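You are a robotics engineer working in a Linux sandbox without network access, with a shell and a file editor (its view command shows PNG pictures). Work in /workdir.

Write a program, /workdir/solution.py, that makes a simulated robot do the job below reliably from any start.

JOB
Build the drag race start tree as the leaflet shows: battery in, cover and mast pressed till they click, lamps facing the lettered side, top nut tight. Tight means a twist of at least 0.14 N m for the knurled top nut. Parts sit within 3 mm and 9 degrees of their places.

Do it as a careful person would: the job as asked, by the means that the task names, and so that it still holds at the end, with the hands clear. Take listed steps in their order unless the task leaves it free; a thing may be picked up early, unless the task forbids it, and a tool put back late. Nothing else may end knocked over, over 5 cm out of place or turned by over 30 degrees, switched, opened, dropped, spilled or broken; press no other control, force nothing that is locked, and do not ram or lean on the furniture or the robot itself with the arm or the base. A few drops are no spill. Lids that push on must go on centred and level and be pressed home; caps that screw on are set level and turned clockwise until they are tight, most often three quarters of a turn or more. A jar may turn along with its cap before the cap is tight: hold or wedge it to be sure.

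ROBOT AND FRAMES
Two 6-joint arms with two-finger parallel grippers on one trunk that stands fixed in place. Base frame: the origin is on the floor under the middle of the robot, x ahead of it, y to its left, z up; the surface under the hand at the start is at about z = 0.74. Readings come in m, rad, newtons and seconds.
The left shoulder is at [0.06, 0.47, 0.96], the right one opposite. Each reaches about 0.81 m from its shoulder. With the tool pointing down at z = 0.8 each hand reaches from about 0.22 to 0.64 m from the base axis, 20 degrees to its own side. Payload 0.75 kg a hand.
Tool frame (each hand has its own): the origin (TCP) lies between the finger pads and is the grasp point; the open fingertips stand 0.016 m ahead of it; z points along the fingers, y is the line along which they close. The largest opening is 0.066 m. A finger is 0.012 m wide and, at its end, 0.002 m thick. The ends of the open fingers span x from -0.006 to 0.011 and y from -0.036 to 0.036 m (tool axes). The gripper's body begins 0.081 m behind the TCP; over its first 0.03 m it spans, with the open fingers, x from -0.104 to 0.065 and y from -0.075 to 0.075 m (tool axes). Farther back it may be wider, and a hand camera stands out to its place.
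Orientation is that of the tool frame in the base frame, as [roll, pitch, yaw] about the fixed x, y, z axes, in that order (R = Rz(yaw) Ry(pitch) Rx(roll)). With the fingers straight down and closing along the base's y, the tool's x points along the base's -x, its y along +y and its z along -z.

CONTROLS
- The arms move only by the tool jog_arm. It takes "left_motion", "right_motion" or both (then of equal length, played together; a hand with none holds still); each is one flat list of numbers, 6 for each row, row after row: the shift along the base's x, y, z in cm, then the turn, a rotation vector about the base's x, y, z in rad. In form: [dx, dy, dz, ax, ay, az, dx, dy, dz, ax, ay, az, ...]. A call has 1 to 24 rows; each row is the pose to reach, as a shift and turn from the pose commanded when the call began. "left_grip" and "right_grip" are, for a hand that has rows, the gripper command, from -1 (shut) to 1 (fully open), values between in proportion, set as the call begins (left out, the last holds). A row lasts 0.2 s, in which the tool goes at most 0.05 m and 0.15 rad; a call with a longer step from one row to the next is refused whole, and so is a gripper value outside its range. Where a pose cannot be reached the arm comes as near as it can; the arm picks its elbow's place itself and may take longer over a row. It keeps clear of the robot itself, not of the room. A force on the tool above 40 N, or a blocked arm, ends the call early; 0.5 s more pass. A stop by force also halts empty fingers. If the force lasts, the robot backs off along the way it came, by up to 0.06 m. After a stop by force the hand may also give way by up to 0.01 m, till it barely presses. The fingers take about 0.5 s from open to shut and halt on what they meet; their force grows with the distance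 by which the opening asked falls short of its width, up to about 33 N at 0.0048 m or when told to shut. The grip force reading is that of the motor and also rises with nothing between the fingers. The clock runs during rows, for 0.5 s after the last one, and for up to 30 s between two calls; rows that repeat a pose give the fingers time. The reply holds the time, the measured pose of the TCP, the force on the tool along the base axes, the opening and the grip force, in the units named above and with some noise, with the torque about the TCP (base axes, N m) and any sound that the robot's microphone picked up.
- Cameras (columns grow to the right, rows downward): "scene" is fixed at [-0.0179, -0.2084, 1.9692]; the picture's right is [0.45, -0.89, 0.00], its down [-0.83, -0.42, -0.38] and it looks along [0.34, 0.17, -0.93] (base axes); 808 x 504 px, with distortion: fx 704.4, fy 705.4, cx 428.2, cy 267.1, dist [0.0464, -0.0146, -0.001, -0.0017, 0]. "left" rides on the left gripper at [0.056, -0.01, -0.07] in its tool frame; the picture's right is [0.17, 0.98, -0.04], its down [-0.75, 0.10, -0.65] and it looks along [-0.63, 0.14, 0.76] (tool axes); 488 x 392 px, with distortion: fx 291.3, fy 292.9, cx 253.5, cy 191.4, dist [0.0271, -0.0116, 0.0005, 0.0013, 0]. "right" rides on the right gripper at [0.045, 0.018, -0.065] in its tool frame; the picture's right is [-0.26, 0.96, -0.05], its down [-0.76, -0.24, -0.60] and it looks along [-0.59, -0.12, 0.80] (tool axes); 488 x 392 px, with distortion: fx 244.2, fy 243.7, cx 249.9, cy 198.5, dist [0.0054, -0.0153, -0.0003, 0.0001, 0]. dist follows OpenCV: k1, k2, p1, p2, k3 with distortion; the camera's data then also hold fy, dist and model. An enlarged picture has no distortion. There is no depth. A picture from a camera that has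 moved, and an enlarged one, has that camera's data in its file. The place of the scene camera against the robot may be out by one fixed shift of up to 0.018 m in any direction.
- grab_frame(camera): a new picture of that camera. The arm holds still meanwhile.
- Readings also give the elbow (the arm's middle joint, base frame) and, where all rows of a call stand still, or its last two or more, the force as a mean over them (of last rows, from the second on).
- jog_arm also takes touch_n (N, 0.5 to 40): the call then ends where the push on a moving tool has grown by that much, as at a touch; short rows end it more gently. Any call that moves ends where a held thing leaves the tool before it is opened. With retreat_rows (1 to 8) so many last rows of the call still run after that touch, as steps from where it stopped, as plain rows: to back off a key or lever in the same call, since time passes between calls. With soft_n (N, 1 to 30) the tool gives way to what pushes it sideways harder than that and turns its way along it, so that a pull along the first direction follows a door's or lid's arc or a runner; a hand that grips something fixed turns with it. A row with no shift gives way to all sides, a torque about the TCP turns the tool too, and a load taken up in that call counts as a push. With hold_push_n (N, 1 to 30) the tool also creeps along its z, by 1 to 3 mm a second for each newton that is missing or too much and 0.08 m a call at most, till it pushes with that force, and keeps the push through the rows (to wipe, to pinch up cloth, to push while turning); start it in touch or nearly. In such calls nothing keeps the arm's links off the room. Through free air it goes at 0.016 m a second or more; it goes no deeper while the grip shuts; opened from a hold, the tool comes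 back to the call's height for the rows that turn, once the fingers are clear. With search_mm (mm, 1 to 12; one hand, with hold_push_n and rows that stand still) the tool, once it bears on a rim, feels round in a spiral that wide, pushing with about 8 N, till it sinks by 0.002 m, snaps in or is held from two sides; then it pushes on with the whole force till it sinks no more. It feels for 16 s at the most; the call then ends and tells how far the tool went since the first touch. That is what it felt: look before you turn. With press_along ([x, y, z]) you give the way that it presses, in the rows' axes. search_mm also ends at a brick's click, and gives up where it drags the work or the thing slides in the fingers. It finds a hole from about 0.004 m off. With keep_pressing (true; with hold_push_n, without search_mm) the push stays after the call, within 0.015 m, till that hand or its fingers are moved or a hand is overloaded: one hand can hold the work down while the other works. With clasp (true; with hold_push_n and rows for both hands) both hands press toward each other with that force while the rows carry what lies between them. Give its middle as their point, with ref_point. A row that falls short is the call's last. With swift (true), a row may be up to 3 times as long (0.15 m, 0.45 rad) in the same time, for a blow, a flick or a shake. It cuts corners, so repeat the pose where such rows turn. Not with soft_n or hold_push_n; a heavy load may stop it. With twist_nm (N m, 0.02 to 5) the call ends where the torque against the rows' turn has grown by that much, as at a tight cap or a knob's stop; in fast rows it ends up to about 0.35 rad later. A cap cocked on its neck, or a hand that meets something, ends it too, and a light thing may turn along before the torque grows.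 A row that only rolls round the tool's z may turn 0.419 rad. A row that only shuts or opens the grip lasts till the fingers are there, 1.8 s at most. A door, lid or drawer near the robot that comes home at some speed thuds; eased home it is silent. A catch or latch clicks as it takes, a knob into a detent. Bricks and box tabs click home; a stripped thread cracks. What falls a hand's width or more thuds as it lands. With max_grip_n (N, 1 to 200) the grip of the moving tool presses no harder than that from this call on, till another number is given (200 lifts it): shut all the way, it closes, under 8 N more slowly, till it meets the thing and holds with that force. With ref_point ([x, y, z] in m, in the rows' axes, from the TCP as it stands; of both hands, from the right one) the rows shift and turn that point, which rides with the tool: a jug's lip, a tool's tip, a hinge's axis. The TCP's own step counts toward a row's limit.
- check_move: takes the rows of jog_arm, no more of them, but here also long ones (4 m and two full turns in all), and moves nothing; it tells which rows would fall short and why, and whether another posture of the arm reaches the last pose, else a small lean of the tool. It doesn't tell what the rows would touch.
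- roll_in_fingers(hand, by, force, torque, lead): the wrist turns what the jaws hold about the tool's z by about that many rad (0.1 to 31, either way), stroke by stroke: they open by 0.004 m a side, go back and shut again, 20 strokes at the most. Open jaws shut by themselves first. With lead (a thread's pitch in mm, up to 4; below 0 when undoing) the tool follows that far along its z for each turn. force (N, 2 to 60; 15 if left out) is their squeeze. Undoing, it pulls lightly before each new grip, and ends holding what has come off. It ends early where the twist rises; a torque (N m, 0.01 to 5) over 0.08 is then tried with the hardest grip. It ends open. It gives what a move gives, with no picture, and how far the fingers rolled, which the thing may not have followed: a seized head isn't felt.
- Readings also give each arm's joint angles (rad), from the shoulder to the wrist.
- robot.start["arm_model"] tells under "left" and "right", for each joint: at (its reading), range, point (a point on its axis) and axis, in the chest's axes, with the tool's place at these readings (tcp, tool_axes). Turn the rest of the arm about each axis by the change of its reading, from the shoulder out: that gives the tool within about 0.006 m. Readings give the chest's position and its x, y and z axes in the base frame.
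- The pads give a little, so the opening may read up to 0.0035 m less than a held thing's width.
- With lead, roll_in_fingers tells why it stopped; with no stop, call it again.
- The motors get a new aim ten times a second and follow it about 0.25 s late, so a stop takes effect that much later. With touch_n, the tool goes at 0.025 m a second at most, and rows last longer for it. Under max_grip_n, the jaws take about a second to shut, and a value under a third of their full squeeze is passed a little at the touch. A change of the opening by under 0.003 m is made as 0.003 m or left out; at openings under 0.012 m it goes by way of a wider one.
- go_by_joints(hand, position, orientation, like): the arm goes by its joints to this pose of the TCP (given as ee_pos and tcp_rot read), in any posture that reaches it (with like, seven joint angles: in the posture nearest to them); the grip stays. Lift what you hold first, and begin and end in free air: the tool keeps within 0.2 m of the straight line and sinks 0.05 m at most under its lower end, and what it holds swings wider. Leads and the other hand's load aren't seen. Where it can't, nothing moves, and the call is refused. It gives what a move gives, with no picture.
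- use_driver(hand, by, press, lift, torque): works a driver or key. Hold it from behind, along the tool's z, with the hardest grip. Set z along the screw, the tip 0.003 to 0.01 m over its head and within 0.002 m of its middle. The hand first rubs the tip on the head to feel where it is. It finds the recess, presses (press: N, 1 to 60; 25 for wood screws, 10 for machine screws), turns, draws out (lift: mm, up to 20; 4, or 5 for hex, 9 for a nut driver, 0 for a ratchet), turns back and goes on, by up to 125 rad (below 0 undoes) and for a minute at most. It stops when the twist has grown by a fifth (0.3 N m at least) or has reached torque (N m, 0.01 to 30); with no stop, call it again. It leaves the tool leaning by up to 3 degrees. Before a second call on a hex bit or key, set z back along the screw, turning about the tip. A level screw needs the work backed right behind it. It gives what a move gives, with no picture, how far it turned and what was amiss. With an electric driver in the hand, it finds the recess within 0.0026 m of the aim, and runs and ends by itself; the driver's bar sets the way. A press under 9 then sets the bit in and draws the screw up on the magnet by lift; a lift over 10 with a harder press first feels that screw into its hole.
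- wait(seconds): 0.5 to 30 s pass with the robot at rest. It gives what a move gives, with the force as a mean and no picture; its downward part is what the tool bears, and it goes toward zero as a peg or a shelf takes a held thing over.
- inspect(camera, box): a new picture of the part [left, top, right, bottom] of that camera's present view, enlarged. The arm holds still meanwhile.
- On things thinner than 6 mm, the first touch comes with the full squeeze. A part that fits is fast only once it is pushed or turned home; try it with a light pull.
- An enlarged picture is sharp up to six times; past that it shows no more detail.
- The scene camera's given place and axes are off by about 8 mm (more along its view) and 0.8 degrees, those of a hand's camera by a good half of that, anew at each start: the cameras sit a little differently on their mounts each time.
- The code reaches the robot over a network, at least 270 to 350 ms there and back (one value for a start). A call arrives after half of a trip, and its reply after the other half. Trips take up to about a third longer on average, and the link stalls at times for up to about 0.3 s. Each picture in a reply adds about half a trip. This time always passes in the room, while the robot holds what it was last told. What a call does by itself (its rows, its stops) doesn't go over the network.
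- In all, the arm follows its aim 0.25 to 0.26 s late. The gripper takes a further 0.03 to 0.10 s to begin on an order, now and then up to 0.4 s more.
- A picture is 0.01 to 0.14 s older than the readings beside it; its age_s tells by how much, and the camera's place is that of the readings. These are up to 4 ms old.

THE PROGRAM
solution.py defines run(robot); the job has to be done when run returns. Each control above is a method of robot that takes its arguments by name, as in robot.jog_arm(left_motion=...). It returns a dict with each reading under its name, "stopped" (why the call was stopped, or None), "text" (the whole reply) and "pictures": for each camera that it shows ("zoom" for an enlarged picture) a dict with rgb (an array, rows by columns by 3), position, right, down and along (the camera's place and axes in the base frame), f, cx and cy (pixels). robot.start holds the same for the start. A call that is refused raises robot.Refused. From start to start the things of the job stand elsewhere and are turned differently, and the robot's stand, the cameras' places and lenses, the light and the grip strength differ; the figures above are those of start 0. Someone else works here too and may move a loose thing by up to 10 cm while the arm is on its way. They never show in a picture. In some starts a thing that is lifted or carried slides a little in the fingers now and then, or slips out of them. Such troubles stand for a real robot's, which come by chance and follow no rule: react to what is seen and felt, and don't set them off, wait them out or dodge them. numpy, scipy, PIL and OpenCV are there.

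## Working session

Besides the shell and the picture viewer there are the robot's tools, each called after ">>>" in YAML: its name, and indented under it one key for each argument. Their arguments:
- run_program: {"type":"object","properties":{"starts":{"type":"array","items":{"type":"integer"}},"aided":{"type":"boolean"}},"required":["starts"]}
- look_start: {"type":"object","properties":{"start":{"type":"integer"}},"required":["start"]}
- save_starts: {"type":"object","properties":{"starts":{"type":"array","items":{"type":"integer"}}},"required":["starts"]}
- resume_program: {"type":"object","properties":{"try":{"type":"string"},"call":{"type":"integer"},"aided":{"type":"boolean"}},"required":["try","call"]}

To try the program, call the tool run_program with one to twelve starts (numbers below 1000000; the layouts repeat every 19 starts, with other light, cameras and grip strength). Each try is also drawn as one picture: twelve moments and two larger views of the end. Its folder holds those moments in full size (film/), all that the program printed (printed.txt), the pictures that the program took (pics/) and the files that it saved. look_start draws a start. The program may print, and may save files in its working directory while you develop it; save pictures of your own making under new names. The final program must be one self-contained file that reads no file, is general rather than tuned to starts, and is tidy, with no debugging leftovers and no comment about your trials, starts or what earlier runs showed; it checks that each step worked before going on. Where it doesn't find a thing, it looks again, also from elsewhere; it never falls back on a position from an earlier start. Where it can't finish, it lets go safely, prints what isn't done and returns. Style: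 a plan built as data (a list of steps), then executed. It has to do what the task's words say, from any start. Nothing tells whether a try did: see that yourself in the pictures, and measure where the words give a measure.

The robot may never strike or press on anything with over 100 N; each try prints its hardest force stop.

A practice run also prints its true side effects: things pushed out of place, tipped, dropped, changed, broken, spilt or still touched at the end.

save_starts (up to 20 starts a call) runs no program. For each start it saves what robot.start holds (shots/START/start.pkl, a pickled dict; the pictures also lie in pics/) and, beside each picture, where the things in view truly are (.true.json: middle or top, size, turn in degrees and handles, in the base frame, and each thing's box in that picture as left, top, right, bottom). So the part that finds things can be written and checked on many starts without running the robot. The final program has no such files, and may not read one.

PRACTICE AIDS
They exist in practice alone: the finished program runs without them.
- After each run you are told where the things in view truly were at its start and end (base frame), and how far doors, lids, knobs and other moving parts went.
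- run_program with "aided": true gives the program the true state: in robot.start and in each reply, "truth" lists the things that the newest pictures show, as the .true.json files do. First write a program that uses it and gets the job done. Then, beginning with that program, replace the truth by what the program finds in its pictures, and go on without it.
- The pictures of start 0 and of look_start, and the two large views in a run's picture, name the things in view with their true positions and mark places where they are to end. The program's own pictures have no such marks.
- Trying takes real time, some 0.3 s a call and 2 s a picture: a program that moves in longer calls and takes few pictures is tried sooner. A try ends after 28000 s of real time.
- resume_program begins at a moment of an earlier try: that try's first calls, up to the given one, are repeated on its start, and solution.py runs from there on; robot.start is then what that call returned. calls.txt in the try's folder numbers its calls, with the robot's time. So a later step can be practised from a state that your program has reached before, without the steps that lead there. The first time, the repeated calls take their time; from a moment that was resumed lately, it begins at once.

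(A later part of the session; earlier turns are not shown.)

View /workdir/tmp/a.png

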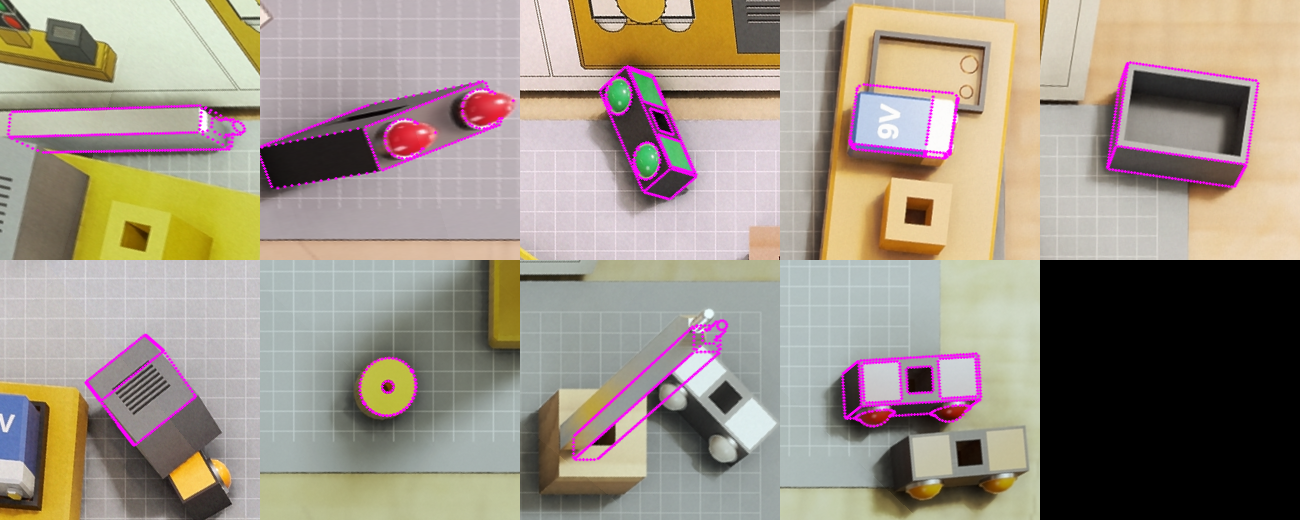

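```bash
cd /workdir && wc -l src/*.py
```

```text
    87 src/a_geom.py
   199 src/b_view.py
   307 src/c_edges.py
   162 src/d_shapes.py
   348 src/e_arm.py
   469 src/f_bench.py
   370 src/g_plan.py
   407 src/h_build.py
    51 src/i_run.py
  2400 total
```

```bash
cd /workdir && cat src/f_bench.py
```

```text
# ---------------------------------------------------------------- the bench: what lies where
# The world frame is the mat's: z up from its surface, x along its grid and away from the robot.

TABLE_GUESS = 0.74
WORK_AREA = np.array(list(product(np.linspace(0.2, 0.65, 16), np.linspace(-0.46, 0.44, 31), (0.02,))))
MAT_SIZE = np.array([0.294, 0.544])
MAT_RIM = 22 * MM               # from the outermost crossings of the grid to the mat's edge
TABLE = np.eye(4), ((-1, -1, -1), (1, 1, 0))
THROAT = 91 * MM                # how far the mast may pass the underside of a held pod


class Part:
    """One thing of the kit: its seat on the base and the height there at which it first meets the tree, in mm."""

    def __init__(self, name, kind, tint=None, seat=(0, 0, 0), mouth=0.0):
        self.name, self.kind, self.tint = name, kind, tint
        self.nominal_seat, self.nominal_entry = np.array(seat) * MM, (mouth - seat[2]) * MM
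        self.pose = None
        self.seen_tint = np.zeros(3)
        self.seated = False
        self.resize(1.0)

    def resize(self, scale):
        self.scale = scale
        self.shape = self.kind.shape.placed(scale=scale)
        self.boxes = np.array(self.kind.boxes) * MM * scale
        self.seat, self.entry = shift(*self.nominal_seat * scale), self.nominal_entry * scale
        self.release = max(0.0, self.entry - THROAT)
        self.corners = np.array(list(product(*zip(self.boxes[:, 0].min(0), self.boxes[:, 1].max(0)))))
        self.middle, self.skin = self.boxes[0].mean(0), self.shape.rows[self.shape.rows[:, 10] == 0, :3]
        self.twins = np.array([upright((0, 0, 0), yaw) for yaw in np.arange(0, 6.28, max(self.kind.period, np.pi / 6))])

    @property
    def place(self):
        return apply(self.pose, self.middle)

    def lowest(self, pose):
        return apply(pose, self.skin)[:, 2].min()

    def rests(self):
        """The poses in which it can lie on the table with its middle over the origin; upright first."""
        turns = [(0, 0, 0), (QUARTER, 0, 0), (np.pi, 0, 0), (0, QUARTER, 0), (-QUARTER, 0, 0), (0, -QUARTER, 0)]
        return [self.lying(turn(vector), (0, 0)) for vector in turns[:{MAST: 2, NUT: 3, COVER: 4}.get(self.kind)]]

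    def period(self, rest):
        return self.kind.period if abs(rest[2, 2]) > 0.99 else 2 * np.pi

    def lying(self, axes, spot):
        return frame(axes, np.r_[spot - (axes @ self.middle)[:2], -(self.corners @ axes[2]).min()])


def grey_of(view, bare):
    return np.median(view.colours(bare) if len(bare) else view.rgb.reshape(-1, 3), 0)


def tint_at(view, part, pose, blockers=()):
    """The colour of a part's paint against the mat's grey, as a vector that grows with saturation."""
    points = np.array(part.kind.paint).reshape(-1, 3) * MM * part.scale
    points = apply(pose, points[~hidden(apply(inverse(pose), view.eye), points, part.shape.solids, -0.2 * MM)])
    points = points[view.shows(points) & ~hidden(view.eye, points, blockers, MM)]
    if not len(points):
        return np.zeros(3)
    tints = np.log((view.colours(points) + 20) / (view.cache["grey"] + 20))
    tints -= tints.mean(1, keepdims=True)
    return tints[np.argsort(norm(tints))[len(tints) // 2:]].mean(0)


def tint_match(tint, name):
    """Above zero where a measured tint is the named colour."""
    along = tint @ TINTS[name]
    return 0.12 - norm(tint) if name == "white" else along - 2 * norm(tint - along * np.array(TINTS[name])) - 0.04


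def part_spheres(part, pose):
    """Small spheres that fill a part's boxes."""
    points = [list(product(*(np.linspace(a + 2 * MM, b - 2 * MM, 2 + int((b - a) / 0.02)) for a, b in box.T)))
              for box in part.boxes]
    points = apply(pose, np.vstack(points))
    return np.c_[points, np.full(len(points), 2 * MM)]


class Obstacles:
    """Boxes, each given by a pose and its two corners in that pose's frame."""

    def __init__(self, boxes):
        self.into = np.array([inverse(pose @ shift(*np.mean(corners, 0))) for pose, corners in boxes])
        self.halves = np.array([np.ptp(corners, axis=0) / 2 for _, corners in boxes])

    def distance(self, points):
        local = (points @ self.into[:, :3, :3].reshape(-1, 3).T).reshape(points.shape[:-1] + (-1, 3))
        beyond = np.abs(local + self.into[:, :3, 3]) - self.halves
        return (norm(np.maximum(beyond, 0)) + np.minimum(beyond.max(-1), 0)).min(-1)

    def room(self, arm, q, spheres):
        """For each posture, the gap that is left round the forearm and the spheres that ride with the tool."""
        elbows, wrists, tools = arm.calibration.links(q)
        centres = spheres[:, :3] @ np.swapaxes(tools[:, :3, :3], 1, 2) + tools[:, None, :3, 3]
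        return np.minimum((self.distance(centres) - spheres[:, 3]).min(1),
                          self.distance(np.linspace(elbows, wrists, 8)).min(0) - 50 * MM)


class Bench:
    """Finds the mat and the parts on it, and keeps track of them."""

    def __init__(self, link, arms, parts):
        self.link, self.arms = link, arms
        self.base, self.block = Part("base", BASE, "amber"), Part("mast holder", BLOCK)
        self.parts = [self.base, self.block, *parts]
        self.mast = next(part for part in parts if part.kind is MAST)
        self.held = None
        self.sized = False
        self.refuted = []      # (kind, pose) of finds that a closer look did not bear out
        self.first_views = self.first_poses = None      # the scene camera's, and the parts' before the work
        self.bare = np.zeros((0, 3))              # the grid's crossings that have been seen
        self.low = self.high = np.zeros(2)        # and the corners of the mat as far as they tell
        self.scene_given = View(link.start["pictures"]["scene"]).given
        self._set_stand(shift(z=-TABLE_GUESS))

    def _set_stand(self, stand):
        self.stand, self.scene = stand, stand @ self.scene_given
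        for arm in self.arms:
            arm.calibration.stand = stand

    def standing(self, *but):
        return [part for part in self.parts if part.pose is not None and part is not self.held and part not in but]

    def tree(self):
        return [part for part in self.parts if part.seated or part is self.base]

    def whole(self, part):
        """The parts that move as one with this one, each with its pose in this one's frame."""
        if part is self.block and self.in_holder():
            return [(part, np.eye(4)), (self.mast, inverse(part.pose) @ self.mast.pose)]
        return [(other, other.seat) for other in self.tree()] if part is self.base else [(part, np.eye(4))]

    def in_holder(self):
        return {self.block, self.mast} <= set(self.standing()) and norm((self.block.place - self.mast.place)[:2]) < 5 * MM

    def shape_of(self, part):
        return sum((other.shape.placed(pose) for other, pose in self.whole(part)), Shape())

    def put(self, part, pose):
        for other, within in self.whole(part):
            other.pose = None if pose is None else pose @ within

    def forget(self, part):
        self.refuted.append((part.kind, part.pose))
        self.put(part, None)

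    def missing(self):
        return [part for part in self.parts if part.pose is None and not part.seated]

    def things(self, *but):
        return sum((part.shape.placed(part.pose) for part in self.standing(*but)), Shape())

    def solids(self, *but):
        return self.things(*but).solids

    # ---- the scene camera

    def _scene_views(self, points):
        """The scene camera's whole view and enlarged tiles that cover the points."""
        whole = self.link.picture("scene", self.scene)
        pixels = whole.project(points[whole.shows(points)])
        size = whole.size * np.clip(whole.pixels_per_mm(points.mean(0)) / 2.2, 1 / 6, 1) / 1.15
        counts = np.ceil(np.ptp(pixels, axis=0) / size / 1.08).astype(int)
        views = [whole]
        for corner in product(*map(np.linspace, pixels.min(0), pixels.max(0) - size, counts)):
            if ((pixels >= corner) & (pixels <= corner + size)).all(1).sum() > 2:
                rays = whole.rays(np.array([corner, corner + size]))
                views.append(self.link.picture("scene", self.scene, apply(self.scene, rays)))
        return views

    def find_mat(self):
        """Lay the world frame on the mat's grid; gives an overhead view of the mat."""
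        views = self._scene_views(WORK_AREA)
        lines = [np.concatenate(part) for part in zip(*map(grid_lines, views[1:]))]
        found = grid_pose(lines, upright((0, 0, 0), -grid_heading(lines, self.scene)) @ self.scene)
        if found is None:
            raise Trouble("the mat is not to be seen")
        stand, middle = found @ inverse(self.scene_given), np.array([0.4, 0, TABLE_GUESS])
        self._set_stand(upright(apply(stand, middle), yaw_of(stand)) @ shift(*-middle))
        self.scene = found
        for view in views:
            view.pose = self.scene
        self.first_views = views
        return self.overview(views)

    @property
    def unseen(self):
        """How much of the mat's depth and width has not been seen yet."""
        return np.maximum(MAT_SIZE - (self.high - self.low), 0)

    @property
    def area(self):
        """The part of the table on which things are looked for."""
        return self.low - self.unseen - (0.02, 0.11), self.high + self.unseen + (0.0, 0.01)

    def overview(self, views=None):
        if views is None:
            views = self._scene_views(np.array(list(product(*np.linspace(*self.area, 12).T, (0.0, 0.08)))))
        if self.unseen.max() > 5 * MM:
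            table = (0.05, -0.6), (0.8, 0.65)
            self.bare = np.unique(np.vstack([self.bare, bare_mat(overhead(views, *table), *table)]), axis=0)
            if not len(self.bare):
                raise Trouble("the mat is not to be seen")
            self.low, self.high = self.bare.min(0)[:2] - MAT_RIM, self.bare.max(0)[:2] + MAT_RIM
        view = overhead(views, self.area[0] - 0.06, self.area[1] + 0.12)
        view.cache["grey"] = grey_of(view, self.bare[views[0].shows(self.bare)])
        return view

    # ---- finding parts in an overhead view

    def _ground(self):
        return Obstacles([TABLE] + [(other.pose, box) for other in self.standing() for box in other.boxes])

    def _believable(self, view, part, fits, least):
        """Those of the fits that may well be the part, each at a place of its own, the best first."""
        ground, best = self._ground(), []
        for one in sorted(fits, key=merit, reverse=True):
            if (one.share > least and one.count > 30 and ground.distance(apply(one.pose, part.skin)).min() > -4 * MM
                    and (part.kind is POD or not part.tint or tint_at(view, part, one.pose) @ TINTS[part.tint] > 0.12)
                    and sum(kind is part.kind and norm((pose - one.pose)[:3, 3]) < 8 * MM for kind, pose in self.refuted) < 2
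                    and all(norm(apply(one.pose - other.pose, part.middle)) > 0.02 for other in best)):
                best.append(one)
        return best

    def _candidates(self, view, part, rests, wanted, effort):
        """Fits of a part that rests on the table, at the likeliest free places."""
        ground, sights, shape = self._ground(), [(view, self.solids())], self.shape_of(part)
        found = []
        for rest in rests:
            tried = []
            for _, pose in sweep(view, part.shape, rest, *self.area, part.period(rest)):
                place = apply(pose, part.middle)
                if ground.distance(place) > 3 * MM and all(norm(place - other) > 0.018 for other in tried):
                    tried.append(place)
                    found += [fit(sights, shape, upright(place, flip) @ shift(*-place) @ pose,
                                  ON_TABLE if self.sized else ANY_SIZE, reaches=WIDE_REACHES)
                              for flip in np.arange(0, part.period(rest) - 0.001, np.pi)]
                if len(tried) > wanted + 3:
                    break
        found = [one for one in found if one.pose[2, 2] > 0.9 or one.share > 0.72]
        return self._believable(view, part, found, 0.4 if len(self.whole(part)) > 1 else 0.65 - 0.05 * effort)

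    def _fallen(self, view, part):
        """Fits of a part on any face, level or leaning, where the view shows something that is not accounted for."""
        ground, sights = self._ground(), [(view, self.solids())]
        strange = view.masked(~view.near(self.things().seen(view.eye, np.eye(4))[:, :3], 3))
        leans = [lean for lean in lattice(0.8, 0.27) if not lean[:2].all()]
        guesses = []
        for pixel, rest, lean in product(busiest(strange, 3), part.rests(), leans):
            rest = part.lying(turn(lean) @ rest[:3, :3], (0, 0))
            spot = view.on_level(pixel, apply(rest, part.middle)[2])[:2]
            score, pose = sweep(strange, part.shape, rest, spot, spot, part.period(rest))[0]
            guesses.append((score * (1 if lean.any() else 1.15), pose, LEANING if lean.any() else ON_TABLE))
        found = []
        for _, pose, loose in sorted(guesses, key=lambda entry: -entry[0])[:24]:
            pose = fit([(view, ())], part.shape, pose, loose, reaches=WIDE_REACHES).pose
            sight = view.eye - apply(pose, part.middle)
            lifts = np.outer(np.arange(-0.02, 0.06, MM), sight / sight[2])
            free = ground.distance(apply(pose, part.skin) + lifts[:, None]).min(1) > -0.5 * MM
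            for lift in lifts[1:][free[1:] > free[:-1]]:
                found.append(fit(sights, part.shape, shift(*lift) @ pose, loose))
                found[-1].share -= 0.06 * (loose is LEANING)
        return self._believable(view, part, found, 0.55)

    def find(self, view, effort=0, fallen=False):
        """Look for the missing parts: upright, with more effort on any face, or however they may have fallen."""
        for kind in (POD, BASE, COVER, BLOCK, BATTERY, NUT, MAST):
            wanted = [part for part in self.missing() if part.kind is kind]
            if wanted and kind is MAST and self.block.pose is not None and self._holds_mast(view, self.block.pose):
                self.mast.pose = self.block.pose @ shift(z=BLOCK_FLOOR * MM * self.block.scale)
            elif wanted and (effort or kind is not MAST):
                self._find_kind(view, wanted, effort, fallen)

    def _find_kind(self, view, wanted, effort, fallen):
        part = wanted[0]
        found = self._candidates(view, part, part.rests()[:1], len(wanted), effort)
        if found and not self.sized and part.kind is POD and self._take_size(view, found):
            return self._find_kind(view, wanted, effort, fallen)
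        if effort and part.kind not in (BASE, BLOCK) and (part.kind is NUT or sum(one.share > 0.8 for one in found) < len(wanted)):
            found += self._fallen(view, part) if fallen else self._candidates(view, part, part.rests()[1:], len(wanted), effort)
            found = self._believable(view, part, found, 0)
        if part.kind is BLOCK and not effort:
            found = [one for one in found if self._holds_mast(view, one.pose)]
        if found and part.kind is POD:
            self.name_pods(wanted, [(one.pose, tint_at(view, part, one.pose)) for one in found[:len(wanted)]])
        elif found:
            self.put(part, found[0].pose)

    def _take_size(self, view, pods):
        """All parts are made to one scale; measure it on those of the pods that are seen best."""
        measured = []
        for pod in pods:
            fits = [(fit([(view, ())], POD.shape.placed(scale=scale), pod.pose, ANY_SIZE, reaches=WIDE_REACHES), scale)
                    for scale in np.linspace(0.91, 1.09, 7)]
            measured.append(max((found.share, found.scale * scale) for found, scale in fits))
        shares, scales = np.array(measured).T
        self.sized = shares.max() > 0.75
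        for part in self.parts if self.sized else ():
            part.resize(float(np.median(scales[shares > shares.max() - 0.12])))
        return self.sized

    @staticmethod
    def name_pods(pods, sightings):
        """Share out (pose, tint) pairs among the pods by their colours; a tie changes nothing."""
        scores = np.array([[tint_match(tint, pod.tint) + 1e-3 * (pose is pod.pose) for pose, tint in sightings]
                           for pod in pods])
        for pod, one in zip(*linear_sum_assignment(scores, maximize=True)):
            pods[pod].pose, pods[pod].seen_tint = sightings[one] if scores[pod, one] > -0.25 else (None, np.zeros(3))

    def _holds_mast(self, view, holder):
        pose = holder @ shift(z=BLOCK_FLOOR * MM * self.block.scale)
        sights = [(view, self.solids() + self.block.shape.placed(holder).solids)]
        return fit(sights, self.mast.shape, pose, (MM, MM, FIXED, 0.01, 0.01, 0.02, FIXED)).share > 0.35

    def review(self, effort):
        """Look anew for what is missing or no longer lies where it did; what is merely hidden keeps its place."""
        view = self.overview()
        if self.first_poses:
            kit = np.vstack([apply(pose, part.skin) for part, pose in self.first_poses])
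            view = view.masked(new_edges(view, self.overview(self.first_views)) | view.near(kit, 12))
        doubted = [(part, part.pose) for part in self.standing(self.block, *self.tree()) if
                   fit([(view, self.solids(part))], part.shape, part.pose, ON_TABLE, reaches=WIDE_REACHES).share < 0.5]
        for part, _ in doubted:
            part.pose = None
        if doubted:
            self.find(view)
        for part, pose in doubted:
            if part.pose is None:
                part.pose = pose
        self.find(view, effort, fallen=bool(self.first_poses))

    # ---- the hand cameras

    def calibrate_camera(self, arm):
        """Find how the camera sits on the hand from the fingertips in its pictures."""
        sights = []
        for width in (36 * MM, FULL_WIDTH):
            arm.grip(width, rows=2)
            view = arm.picture(apply(arm.pose, rectangle(22, width / MM / 2 + 18, 5) * MM))
            view.pose = arm.mount
            sights.append((view, finger_shape(arm.width)))
        axes = arm.mount[:3, :3].T
        offsets = np.vstack([lattice(15 * MM, MM, *axes[:2]) + axes[2] * depth for depth in np.linspace(-18, 18, 13) * MM])
        scores = sum(matches(view, shape, np.eye(4), offsets, 1.0, count=60) for view, shape in sights)
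        found = fit([(view, ()) for view, _ in sights], [shape for _, shape in sights], shift(*offsets[scores.argmax()]),
                    CAMERA_SLACK, prior=np.eye(4))
        if found.share > 0.5:
            arm.mount, arm.mount_known = inverse(found.pose) @ arm.mount, True

    def look(self, arm):
        """A picture of the hand's camera, placed by the mat's grid."""
        if not arm.mount_known and self.held is None:
            self.calibrate_camera(arm)
        view, mat = arm.picture(), (self.low - self.unseen, self.high + self.unseen)
        bare = self.bare[view.shows(self.bare) & ~hidden(view.eye, self.bare, self.in_hand_solids(arm), 0)]
        found = grid_pose(grid_lines(view, *mat), view.pose)
        if found is None and len(bare) > 30:
            nearest = bare[np.argsort(norm(bare - view.eye))[:150]]
            found = grid_pose(grid_lines(arm.picture(nearest), *mat), view.pose)
        if found is not None:
            self._take_bearing(arm, view, found)
        view.cache["grey"] = grey_of(view, bare)
        return view

    def _take_bearing(self, arm, view, over_grid):
        """Tell the grid's cell by the things in view, and let the arm's calibration learn from the camera's pose."""
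        expected, view.pose = view.pose, over_grid
        doubt = arm.calibration.uncertainty(arm.q) + 2.5 * MM
        things, blockers = self.things(), self.in_hand_solids(arm)
        crowded = view.shows(things.seen(view.eye, np.eye(4), blockers)[:, :3]).sum() > 800
        cells = lattice(0.06 if crowded else min(2.5 * doubt, 0.06), GRID)
        scores = matches(view, things, np.eye(4), cells, 1.2, blockers, 300)
        best = np.argmax(scores - np.minimum(0.02 * (norm((view.eye - cells - expected[:3, 3])[:, :2]) / doubt) ** 2, 0.3))
        view.pose = shift(*-cells[best]) @ over_grid
        surprise = gap(expected, view.pose)
        if norm(surprise[:2]) > 5 * doubt or abs(surprise[2]) > 3 * doubt or norm(surprise[3:]) > 15 * doubt:
            if not crowded or scores[best] < 0.55:
                view.pose = expected
                return
            arm.calibration.samples.clear()
        arm.calibration.learn(arm.q, view.pose @ inverse(arm.mount))

    def in_hand_solids(self, arm, *but):
        shape = finger_solids(arm.width)
        if self.held is not None and self.held not in but:
            shape += self.held.shape.placed(arm.load)
        return shape.placed(arm.pose).solids

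    def sights(self, arm, views, *but):
        blockers = self.in_hand_solids(arm, *but) + self.solids(*but)
        return [(view, blockers) for view in views]

    def refit(self, arm, part, views):
        """Put right the pose of a thing that lies about where it is expected; it is forgotten if it is not there."""
        if part is self.mast and self.in_holder():
            part = self.block
        members = [other for other, _ in self.whole(part)]
        shape, sights = self.shape_of(part), self.sights(arm, views, *members)
        flips = (0, np.pi) if part.kind is POD else (0,)
        starts = [upright(part.place, flip) @ shift(*-part.place) @ part.pose for flip in flips]
        for reach, swing in ((12 * MM, 0.1), (25 * MM, 0.6)):
            starts += [seek(views[0], shape, start, reach, swing, blockers=sights[0][1]) for start in starts[:len(flips)]]
            found = best_fit(sights, shape, starts, ON_TABLE)
            if found.share > (0.5 if part is self.base else 0.7):
                break
        if part is self.base and found.count < 40:
            return False
        if part is not self.base and found.share < 0.6:
            found = best_fit(sights, shape, [found.pose], LEANING)
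        if found.share < (0.35 if len(members) > 1 else 0.52):
            self.forget(part)
            return False
        self.put(part, found.pose)
        if part.kind is POD:
            part.seen_tint = max(part.seen_tint, tint_at(views[0], part, part.pose, sights[0][1]), key=norm)
            pods = [pod for pod in self.standing() if pod.kind is POD and not pod.seated]
            self.name_pods(pods, [(pod.pose, pod.seen_tint) for pod in pods])
        return part.pose is not None

    def refit_held(self, arm, views):
        """Measure how the held part sits in the fingers."""
        part, tool = self.held, arm.pose
        sights, starts = self.sights(arm, views, part), [tool @ arm.load]
        loose, axes = (3 * MM, 0.5 * MM, 2 * MM, 0.02, 0.05, 0.02, FIXED), tool[:3, :3]
        if part.kind is MAST:      # too slim for its turn to be seen, and so long that a slight lean matters
            loose = loose[:5] + (FIXED, FIXED)
            axes = np.c_[unit(np.cross(tool[:3, 1], starts[0][:3, 2])), tool[:3, 1], starts[0][:3, 2]]
            starts += [tool @ frame(turn((lean, 0, 0)), TIP) @ shift(*-TIP) @ arm.load for lean in (-0.018, 0.018)]
        found = best_fit(sights, part.shape, starts, loose, axes, starts[0])
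        for reach, swing in ((18 * MM, 0.5), (4 * MM, 0.25), (35 * MM, 0.8)):
            slid = [seek(views[0], part.shape, start, reach, swing, tool[:3, [2, 0, 1]], sights[0][1]) for start in starts]
            slid = best_fit(sights, part.shape, slid, loose, axes)
            if slid.share > found.share + 0.08:
                found = slid
            if found.share > 0.6:
                break
        if found.share > 0.45:
            arm.load = inverse(tool) @ found.pose

    def mouth(self, part):
        """The tree, in the base's frame, with only those edges that lie round the place where the part goes in."""
        shape = self.shape_of(self.base)
        away = shape.rows[:, :3] - part.seat[:3, 3] - part.entry * UP
        shape.rows = shape.rows[(norm(away[:, :2]) < norm(part.corners[0, :2]) + 13 * MM) & (away[:, 2] > -25 * MM)]
        return shape

    def mouth_error(self, arm, part, views):
        """How far the place where the part goes in lies from where the tree's pose has it."""
        found = best_fit(self.sights(arm, views, *self.tree()), self.mouth(part), [self.base.pose],
                         (2 * MM, 2 * MM, 0.15 * MM, FIXED, FIXED, 0.03, FIXED), prior=self.base.pose)
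        place = part.seat[:3, 3] + part.entry * UP
        return (apply(found.pose, place) - apply(self.base.pose, place)) * (found.share > 0.4)

    def find_in_seat(self, arm, part, views):
        """The pose of a part that was let go in or over its seat, or None if it is not to be seen there."""
        seat, sights = self.base.pose @ part.seat, self.sights(arm, views, part)
        loose = (2 * MM,) * 3 + (0.03,) * 3 + (FIXED,)
        found = best_fit(sights, part.shape, [seat, shift(z=4 * MM) @ seat], loose)
        if found.share < 0.7:
            rises = np.outer(np.arange(0, part.entry + 2 * MM, MM), UP)
            caught = shift(*rises[matches(views[0], part.shape, seat, rises, 1.2, sights[0][1]).argmax()]) @ seat
            askew = seek(views[0], part.shape, shift(z=part.entry) @ seat, 15 * MM, 0.4, blockers=sights[0][1])
            other = best_fit(sights, part.shape, [caught, askew], LEANING)
            found = other if other.share > found.share + 0.1 else found
        return found.pose if found.share > 0.5 else None
```

```bash
cd /workdir && cat src/g_plan.py
```

```text
# ---------------------------------------------------------------- choosing grasps, places and paths

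HOVER = 45 * MM                 # the hand looks, and lifts to, this far over a grasp
LEAD_IN = 17 * MM               # a part is lined up this far over the place where it goes in
SLIDE_COST = 4.0                # of sliding the base at all
CARRY_COST = 3.0                # of carrying a thing once more, as against an awkward grasp
AWKWARD = 9.0                   # a move that costs more than this is near the edge of the arm's reach
STEEPEST = {NUT: 0.1, MAST: 1.1}    # how far the hand may lean as it puts such a part in
LEAFLET_LEAN = np.radians(22)


@dataclass
class Move:
    """One way to take a part from where it lies to a goal. Grasp and hold are the tool in the part's frame."""
    arm: Arm
    part: Part
    grasp: np.ndarray
    hold: np.ndarray
    width: float
    opening: float
    goal: np.ndarray
    cost: float
    fits: bool        # whether the goal is the part's seat


def cheapest(moves):
    return min((move for move in moves if move is not None), key=lambda move: move.cost, default=None)


@lru_cache(maxsize=None)
def grasps(kind, scale):
    """Arrays of grasps, of the same grasps with the fingers square to the part, of widths and of costs."""
    rows = []
    back = shift(*-TIP * (0.2 if kind is NUT else 1, 1, 1))      # the nut has to lie on the wrist's own axis
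    leans = (0,) if kind is BASE else (0, -0.2, 0.2)
    for way, width, point, most, cost in kind.grips:
        for pitch, lean, flip in product(np.radians(np.arange(-most, most + 1, 15)), leans, (0, np.pi)):
            hold = frame(about_z(way - QUARTER + flip) @ DOWN @ turn((0, pitch, 0)), np.array(point) * MM * scale)
            rows.append((hold @ frame(turn((lean, 0, 0))) @ back, hold @ back, width * MM * scale, cost + 20 * abs(lean)))
    return tuple(map(np.array, zip(*rows)))


def hover_height(part):
    return 2 * HOVER if part.kind is MAST else HOVER


class Planner:
    """Decides which arm takes a part, how, where it may be set down, and the way there."""

    def __init__(self, bench):
        self.bench = bench
        self.site = None            # where the base is to be moved

    @property
    def base_pose(self):
        return self.bench.base.pose if self.site is None else self.site

    def boxes(self, part, ahead=False):
        """The other things: as they lie now, or as they will when it is the part's turn."""
        parts, boxes = self.bench.parts, []
        for other in parts:
            built = ahead and other is not self.bench.block and parts.index(other) < parts.index(part)
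            pose = self.base_pose @ other.seat if built else other.pose
            if other is not part and pose is not None:
                boxes += [(pose, box) for box in other.boxes]
        return boxes

    def track(self):
        """The room that the base's plate needs all along the way to its site."""
        base = self.bench.base
        plate = base.boxes[0] + np.outer((-1, 1), (9, 9, 50)) * MM
        return [] if self.site is None else [(pose, plate) for pose in np.linspace(base.pose, self.site, 12)]

    def obstacles(self, part, ahead=False):
        """The other things, the table, the leaflet behind the mat, what stands beside it, and the robot's chest."""
        low, high = self.bench.low - self.bench.unseen, self.bench.high
        beside = min([low[1] - 0.06] + [other.place[1] - 0.07 for other in self.bench.parts if other.pose is not None])
        return Obstacles(self.boxes(part, ahead) + [
            TABLE,
            (frame(turn((0, LEAFLET_LEAN, 0)), (high[0] + 0.01, 0, 0)), ((0, -1, 0), (0.2, 1, 0.31))),
            (np.eye(4), ((0, -1, 0), (1, beside, 0.095))),
            (self.bench.stand, ((-0.2, -0.35, 0), (0.18, 0.35, 0.85)))])

    def inset(self, points):
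        """How far inside the mat's edge points lie."""
        return np.minimum(points[..., :2] - self.bench.low, self.bench.high - points[..., :2]).min(-1)

    def strain(self, arm, tools):
        """How awkward tool poses are for the arm and for its camera; infinite out of reach."""
        q = arm.calibration.joints(tools)
        tilt = np.arccos(np.clip(-tools[..., 2, 2], -1, 1))
        play = np.minimum(q - arm.chain.limits[:, 0], arm.chain.limits[:, 1] - q).min(-1)
        cameras = tools @ arm.mount
        sight = unit(cameras[..., :3, 2] - 0.25 * cameras[..., :3, 1])      # over the fingers
        spot = cameras[..., :3, 3] - sight * cameras[..., 2:3, 3] / np.minimum(sight[..., 2:], -0.1)
        fine = (play > 0.08) & (q[..., 2] > 0.28) & (q[..., 4] > 0.18) & (tilt < 1.25) & (sight[..., 2] < -0.2)
        cost = (2 * tilt + 5 * tilt ** 2 + 0.1 * np.abs(q[..., 5]) + 0.5 * np.clip(-self.inset(spot) / 0.05, 0, 1)
                + sum(weight * np.maximum(excess, 0) for weight, excess in (
                    (1.5, 0.9 - q[..., 2]), (30, 0.45 - q[..., 2]), (20, 0.35 - q[..., 4]), (8, np.abs(q[..., 3]) - 1.5),
                    (6, 0.45 - play), (8, sight[..., 2] + 0.85))))
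        return np.where(fine, cost, np.inf)

    def transfer(self, arm, part, start, goals, worth, around, fitting=False):
        """The cheapest move to one of the goals, each with its own added cost, among the obstacles round either end."""
        picks, holds, widths, costs = grasps(part.kind, part.scale)
        above = np.array([shift(z=rise) for rise in (0, hover_height(part))])
        over = np.array([shift(z=rise) for rise in (part.release, part.entry + LEAD_IN)]) if fitting else above
        if fitting:
            costs = np.where((holds[:, 2, 2] < -np.cos(STEEPEST.get(part.kind, 0.3))) & (costs < CARRY_COST), costs, np.inf)
        costs = costs + self.strain(arm, above[:, None] @ start @ picks).max(0)
        best = None
        for k in np.argsort(costs):
            if costs[k] + worth.min() >= (np.inf if best is None else best.cost):
                break
            totals = costs[k] + worth + self.strain(arm, over[:, None] @ goals @ holds[k]).max(0)
            for spare in (14 * MM, 8 * MM):
                opening = min(widths[k] + spare, FULL_WIDTH)
                spheres = hand_spheres(opening)
                room = around[0].room(arm, arm.calibration.joints(above @ start @ picks[k]), spheres).min()
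                for g in np.argsort(totals)[:8 if room > MM and opening > widths[k] + 3 * MM else 0]:
                    if totals[g] >= (np.inf if best is None else best.cost):
                        break
                    there = around[1].room(arm, arm.calibration.joints(over @ goals[g] @ holds[k]), spheres).min()
                    cost = totals[g] + 4 * MM / room + 8 * MM / (opening - widths[k])
                    if there > 0 and (best is None or cost < best.cost):
                        best = Move(arm, part, picks[k], holds[k], widths[k], opening, goals[g], cost, fitting)
        return best

    def fitting(self, part, start=None, around=None):
        """The best move that takes the part straight to its seat."""
        goals = self.base_pose @ part.seat @ part.twins
        around = around or self.obstacles(part, ahead=True)
        return cheapest(self.transfer(arm, part, part.pose if start is None else start, goals, np.zeros(len(goals)),
                                      (around, around), fitting=True) for arm in self.bench.arms)

    def spots(self, merit_of, count):
        """The best places on the mat by some merit, a little apart from each other."""
        spots = np.array(list(product(*map(np.arange, self.bench.low, self.bench.high, (0.01, 0.01)), (0.01,))))
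        spots = spots[np.argsort(-merit_of(spots))]
        for _ in range(count):
            yield spots[0, :2]
            spots = spots[norm(spots - spots[0]) > 0.03]

    def ferrying(self, part):
        """The best move to a free spot from which the part can be fitted; one that lies upside down gets half way."""
        now, ahead = self.obstacles(part), self.obstacles(part, ahead=True)
        things = Obstacles(self.boxes(part) + self.boxes(part, ahead=True) + self.track())
        socket = apply(self.base_pose, self.bench.mast.seat[:3, 3])
        builder = min(self.bench.arms, key=lambda arm: norm(arm.shoulder - socket))
        half_way = part.pose[2, 2] < -0.3
        on_side = half_way or part.kind is MAST
        moves = []
        for arm in self.bench.arms:
            if self.strain(arm, part.pose @ grasps(part.kind, part.scale)[0]).min() == np.inf:
                continue

            def merit_of(spots):
                own, other = (norm((spots - one.shoulder)[:, :2]) for one in (arm, builder))
                return (np.minimum(things.distance(spots), 0.06) + np.minimum(self.inset(spots), 0.055)
                        + 0.3 * np.minimum(norm(spots - socket), 0.12) - 0.02 * norm(spots - part.place)
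                        - 0.2 * np.maximum(own - 0.55, 0) - np.maximum(own - 0.66, 0) - np.maximum(other - 0.55, 0))

            goals, worth = [], []
            for spot, yaw in product(self.spots(merit_of, 8), np.arange(0, 6 if on_side else part.kind.period - 0.001, np.pi / 6)):
                goal = part.lying(about_z(yaw) @ turn((-QUARTER * on_side, 0, 0)), spot)
                points = part_spheres(part, goal)[:, :3]
                room = min(things.distance(points).min(), self.inset(points).min() + 5 * MM)
                onward = None if half_way or room < 10 * MM else self.fitting(part, goal, ahead)
                if onward or ((half_way or self.site is not None) and room >= 10 * MM):
                    goals += list(goal @ part.twins)
                    worth += [20 * MM / room + (onward.cost if onward else 4 * CARRY_COST)] * len(part.twins)
            if goals:
                moves.append(self.transfer(arm, part, part.pose, np.array(goals), np.array(worth), (now, now)))
        return cheapest(moves)

    def unblocking(self, part):
        """A move that takes away one of the things next to a part."""
        others = self.bench.standing(part, self.bench.block, *self.bench.tree())
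        for away, _, other in sorted((norm((other.place - part.place)[:2]), k, other) for k, other in enumerate(others)):
            move = self.ferrying(other) if away < 0.09 else None
            if move is not None:
                return move
        return None

    def next_move(self, part, ferried):
        """The move that fits the part, or one that prepares for that; None if there is neither."""
        direct = self.fitting(part)
        if direct is not None and (ferried or direct.cost < 2 * CARRY_COST):
            return direct
        detour = self.ferrying(part)
        if direct is not None and (detour is None or direct.cost < detour.cost + CARRY_COST):
            return direct
        return detour or self.unblocking(part)

    def shut_in(self, part):
        """Whether the growing tree will keep both hands from taking the part where it lies."""
        around = (self.obstacles(part, ahead=True),) * 2
        return not any(self.transfer(arm, part, part.pose, part.pose[None], np.zeros(1), around) for arm in self.bench.arms)

    def in_the_way(self):
        """The things that the base would come too near on the way to its site."""
        track = self.track()
        if not track:
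            return []
        here, swept = Obstacles(track[:1]), Obstacles(track)
        things = ((part, part_spheres(part, part.pose)[:, :3]) for part in self.bench.standing(*self.bench.tree()))
        return [part for part, points in things if swept.distance(points).min() < min(7 * MM, here.distance(points).min() - MM)]

    def work(self, part, blocked=False):
        """The cost of fitting a loose part with the base at its site."""
        around = self.obstacles(part, ahead=True)
        direct = None if blocked else self.fitting(part, None, around)
        cost = direct.cost if direct else np.inf
        if part.kind is MAST:
            return min(cost + 3 * max(cost - AWKWARD, 0), 6 * AWKWARD)
        nearby = self.fitting(part, shift(z=part.release) @ self.base_pose @ part.seat, around) if cost > CARRY_COST else None
        return min(cost, nearby.cost + CARRY_COST) if nearby else cost

    def work_left(self):
        blocked = self.in_the_way()
        return sum(self.work(part, part in blocked) for part in self.bench.standing(self.bench.block, *self.bench.tree()))

    def sliding(self):
        """The move that slides the base to its site."""
        base, around = self.bench.base, self.obstacles(self.bench.base)
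        return cheapest(self.transfer(arm, base, base.pose, self.site[None], np.zeros(1), (around, around))
                        for arm in self.bench.arms)

    def rehearse(self, site):
        """Go through the job in thought with the base at a site; gives the number of parts that it gets stuck on."""
        bench, self.site = self.bench, site
        before, stuck = [(part, part.pose, part.seated) for part in bench.parts], 0
        for part in self.in_the_way():
            move = self.ferrying(part)
            stuck += len(bench.parts) * (move is None)
            part.pose = move.goal if move else None
        bench.put(bench.base, self.base_pose)
        self.site = None
        for part in bench.standing(bench.block, *bench.tree()):
            for ferried in range(4):
                move = self.next_move(part, ferried)
                if move is None or move.fits:
                    break
                move.part.pose = move.goal
            stuck += not (move is not None and move.fits or self.shut_in(part))
            part.pose, part.seated = bench.base.pose @ part.seat, True
        for part, pose, seated in before:
            part.pose, part.seated = pose, seated
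        return stuck

    def choose_site(self):
        """Set the site to the nearest place where the tree is easy to build; None if the base may stay."""
        bench, base = self.bench, self.bench.base
        self.site = None
        choices = [(self.work_left() - SLIDE_COST, None)]
        ways = lattice(0.4, 0.015)
        sockets = apply(base.pose, bench.mast.seat[:3, 3]) + ways
        arms = sorted(bench.arms, key=lambda arm: norm(arm.shoulder - bench.mast.place))
        by_mast, by_other = (abs(norm((sockets - arm.shoulder)[:, :2]) - 0.435) < 0.1 for arm in arms)
        inset = self.inset(apply(base.pose, base.corners) + ways[:, None]).min(1)
        sites = []
        for k in np.flatnonzero((by_mast | by_other) & (inset > 5 * MM) & (norm(ways) > 0.025)):
            self.site = shift(*ways[k]) @ base.pose
            blocked, move = self.in_the_way(), self.sliding()
            if move is not None and bench.block not in blocked:
                cost = 30 * norm(ways[k]) + len(blocked) + move.cost + (0 if by_mast[k] else 4 * CARRY_COST)
                sites.append((cost + self.work(bench.mast), cost, self.site))
        for _, cost, self.site in sorted(sites, key=lambda entry: entry[0]):
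            if len(choices) < 12 and all(norm((self.site - site)[:3, 3]) > 0.02 for _, site in choices[1:]):
                choices.append((cost + self.work_left(), self.site))
        tried = []
        for _, site in sorted(choices, key=lambda entry: entry[0]):
            tried.append((self.rehearse(site), site))
            if not tried[-1][0]:
                break
        self.site = min(tried, key=lambda entry: entry[0])[1]

    def parking(self, arm):
        """A posture beside the robot in which the arm hides little of the table from the scene camera."""
        side, eye = np.sign(arm.chain.shoulder[1]), self.bench.scene_given[:3, 3]
        q = arm.chain.joints(np.array([upright(arm.chain.shoulder, side * heading) @ frame(DOWN, (reach, 0, rise))
                                       for heading, reach, rise in product((1.4, 1.9), (0.31, 0.22), (0.07, 0.24))]))
        elbows, wrists, tools = arm.chain.links(q)
        bones = np.linspace([arm.chain.shoulder + 0 * elbows, elbows, wrists], [elbows, wrists, tools[:, :3, 3]], 6) - eye
        along = np.maximum(bones @ unit(WORK_AREA - eye).T, 0)
        covered = (norm(bones)[..., None] ** 2 - along ** 2 < 0.08 ** 2).any((0, 1)).mean(1)
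        return q[np.argmin(covered + 0.02 * np.arange(len(q)))]

    def lookouts(self, arm, skew):
        """Poses from which the hand's camera looks over the mat, all turned by the skew."""
        unseen = self.bench.unseen * (0, 1)
        low, high = self.bench.low - unseen + 0.06, self.bench.high + unseen - 0.1
        near = np.clip(arm.shoulder[:2], low, high)
        for spot, swing, height in ((near, 0, 0.25), ((high[0], near[1]), 0.3, 0.22), ((low + high) / 2, -0.7, 0.23)):
            way = spot - arm.shoulder[:2]
            spot = arm.shoulder[:2] + unit(way) * np.clip(norm(way), 0.3, 0.5)
            way = (low + high) / 2 + (0.05, 0) - spot
            heading = np.arctan2(way[1], way[0]) - (swing - skew) * np.sign(arm.chain.shoulder[1])
            yield frame(about_z(heading) @ DOWN, (*spot, height))

    def viewpoint(self, arm, tool):
        """A pose near the tool's from which the camera sees, past the held part, the place where that goes in."""
        part = self.bench.held
        mouth, around = self.bench.mouth(part), self.obstacles(part)
        in_hand = finger_solids(arm.width) + part.shape.placed(arm.load)
        spheres = np.vstack([hand_spheres(arm.width), part_spheres(part, arm.load)])
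        ways = np.array(list(product((12, 0, -12, -24, -36, -48), (0, -15, 15, -30, 30)))) * MM @ unit(tool[:2, :2].T)
        poses = np.array([shift(*way, rise) @ tool for way, rise in product(ways, (0, 20 * MM))])
        view, seen = View(self.bench.link.start["pictures"][arm.name]), np.zeros(len(poses))
        for k, pose in enumerate(poses):
            view.pose = pose @ arm.mount
            rows = mouth.seen(view.eye, self.bench.base.pose, in_hand.placed(pose, 1.08).solids)
            seen[k] = rows[view.shows(apply(self.bench.base.pose, rows[:, :3]), 20), 9].sum()
        q = arm.calibration.joints(poses)
        seen[(q[:, 2] < 0.22) | (around.room(arm, q, spheres) < 4 * MM)] = 0
        return poses[np.argmax(seen / (seen.max() + 1) - 6 * norm((poses - tool)[:, :3, 3]))]

    def workable(self, arm, seat):
        """Whether the held part, as it now sits in the fingers, can be brought to this seat."""
        part = self.bench.held
        tools = np.array([shift(z=rise) for rise in (part.release, part.entry + 9 * MM)]) @ seat @ inverse(arm.load)
        q = arm.calibration.joints(tools)
        return (q[:, 2].min() > 0.22 and self.obstacles(part).room(arm, q, hand_spheres(arm.width)).min() > -2 * MM
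                and np.pi - tilt_of(tools[0]) < STEEPEST.get(part.kind, 0.3) + 0.2)

    def hooks(self, arm, seat):
        """The corners by which the held cover can be hooked on, the easiest first: way out, point and lean."""
        hooks = []
        for out in rectangle(1, 1, 0):
            corner = out * (self.bench.held.corners.max(0) - 3 * MM)
            lean = shift(*corner) @ frame(turn((-0.06 * out[1], 0.1 * out[0], 0))) @ shift(*-corner)
            hooks.append((seat @ lean @ inverse(arm.load), (out, corner, lean)))
        hooks.sort(key=lambda entry: -arm.calibration.joints(entry[0])[2])
        return [hooks[0][1]] + [hook for tool, hook in hooks[1:] if self.strain(arm, tool) < np.inf]

    def pressing(self, seat, height):
        """The arm and the upright pose with which it can best press on a point over a seat."""
        tools = [seat @ upright(height * UP, side * QUARTER) @ frame(DOWN) @ shift(*-TIP) for side in range(4)]
        return min(product(self.bench.arms, tools), key=lambda entry: (
            self.strain(entry[0], shift(z=HOVER) @ entry[1]), norm(entry[0].shoulder - seat[:3, 3])))

    @staticmethod
    def raised(arm, pose, height):
        """A tool pose lifted to a height, and drawn in if that takes it out of reach."""
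        pose = shift(z=max(height - pose[2, 3], 0)) @ pose
        wrist = pose[:3, 3] - arm.chain.hand * pose[:3, 2] - arm.shoulder
        return shift(*-unit(wrist[:2]) * max(norm(wrist[:2]) - np.sqrt(0.597 ** 2 - wrist[2] ** 2), 0)) @ pose

    def path(self, arm, goal):
        """Joint readings that lead over everything in the way: high with an empty hand, else as low as is safe."""
        held = self.bench.held
        spheres = hand_spheres(arm.width if held else FULL_WIDTH)
        if held:
            spheres = np.vstack([spheres, part_spheres(held, arm.load)])
        around, ends = self.obstacles(held), np.array([arm.pose, goal])
        best = -np.inf, None
        levels = np.arange(0.06 if held else 0.22, 0.36, 0.04)
        for heights in sorted(product(levels, levels), key=sum):
            first, last = (self.raised(arm, *end) for end in zip(ends, heights))
            rise = arm.line(first, 0.02)
            path = np.vstack([rise, arm.arc(rise[-1], arm.calibration.joints(last)), arm.line(goal, 0.02, last)])
            dense = np.linspace(path[:-1], path[1:], 2, endpoint=False).reshape(-1, 6)
            away = norm(arm.calibration.tool(dense)[:, None, :3, 3] - ends[:, :3, 3])
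            wanted = around.room(arm, arm.calibration.joints(ends), spheres) - 3 * MM + 0.1 * away
            spare = (around.room(arm, dense, spheres) - np.minimum(wanted.min(1), 15 * MM)).min()
            best = max(best, (spare, path), key=lambda entry: entry[0])
            if spare >= 0:
                break
        return best[1]
```

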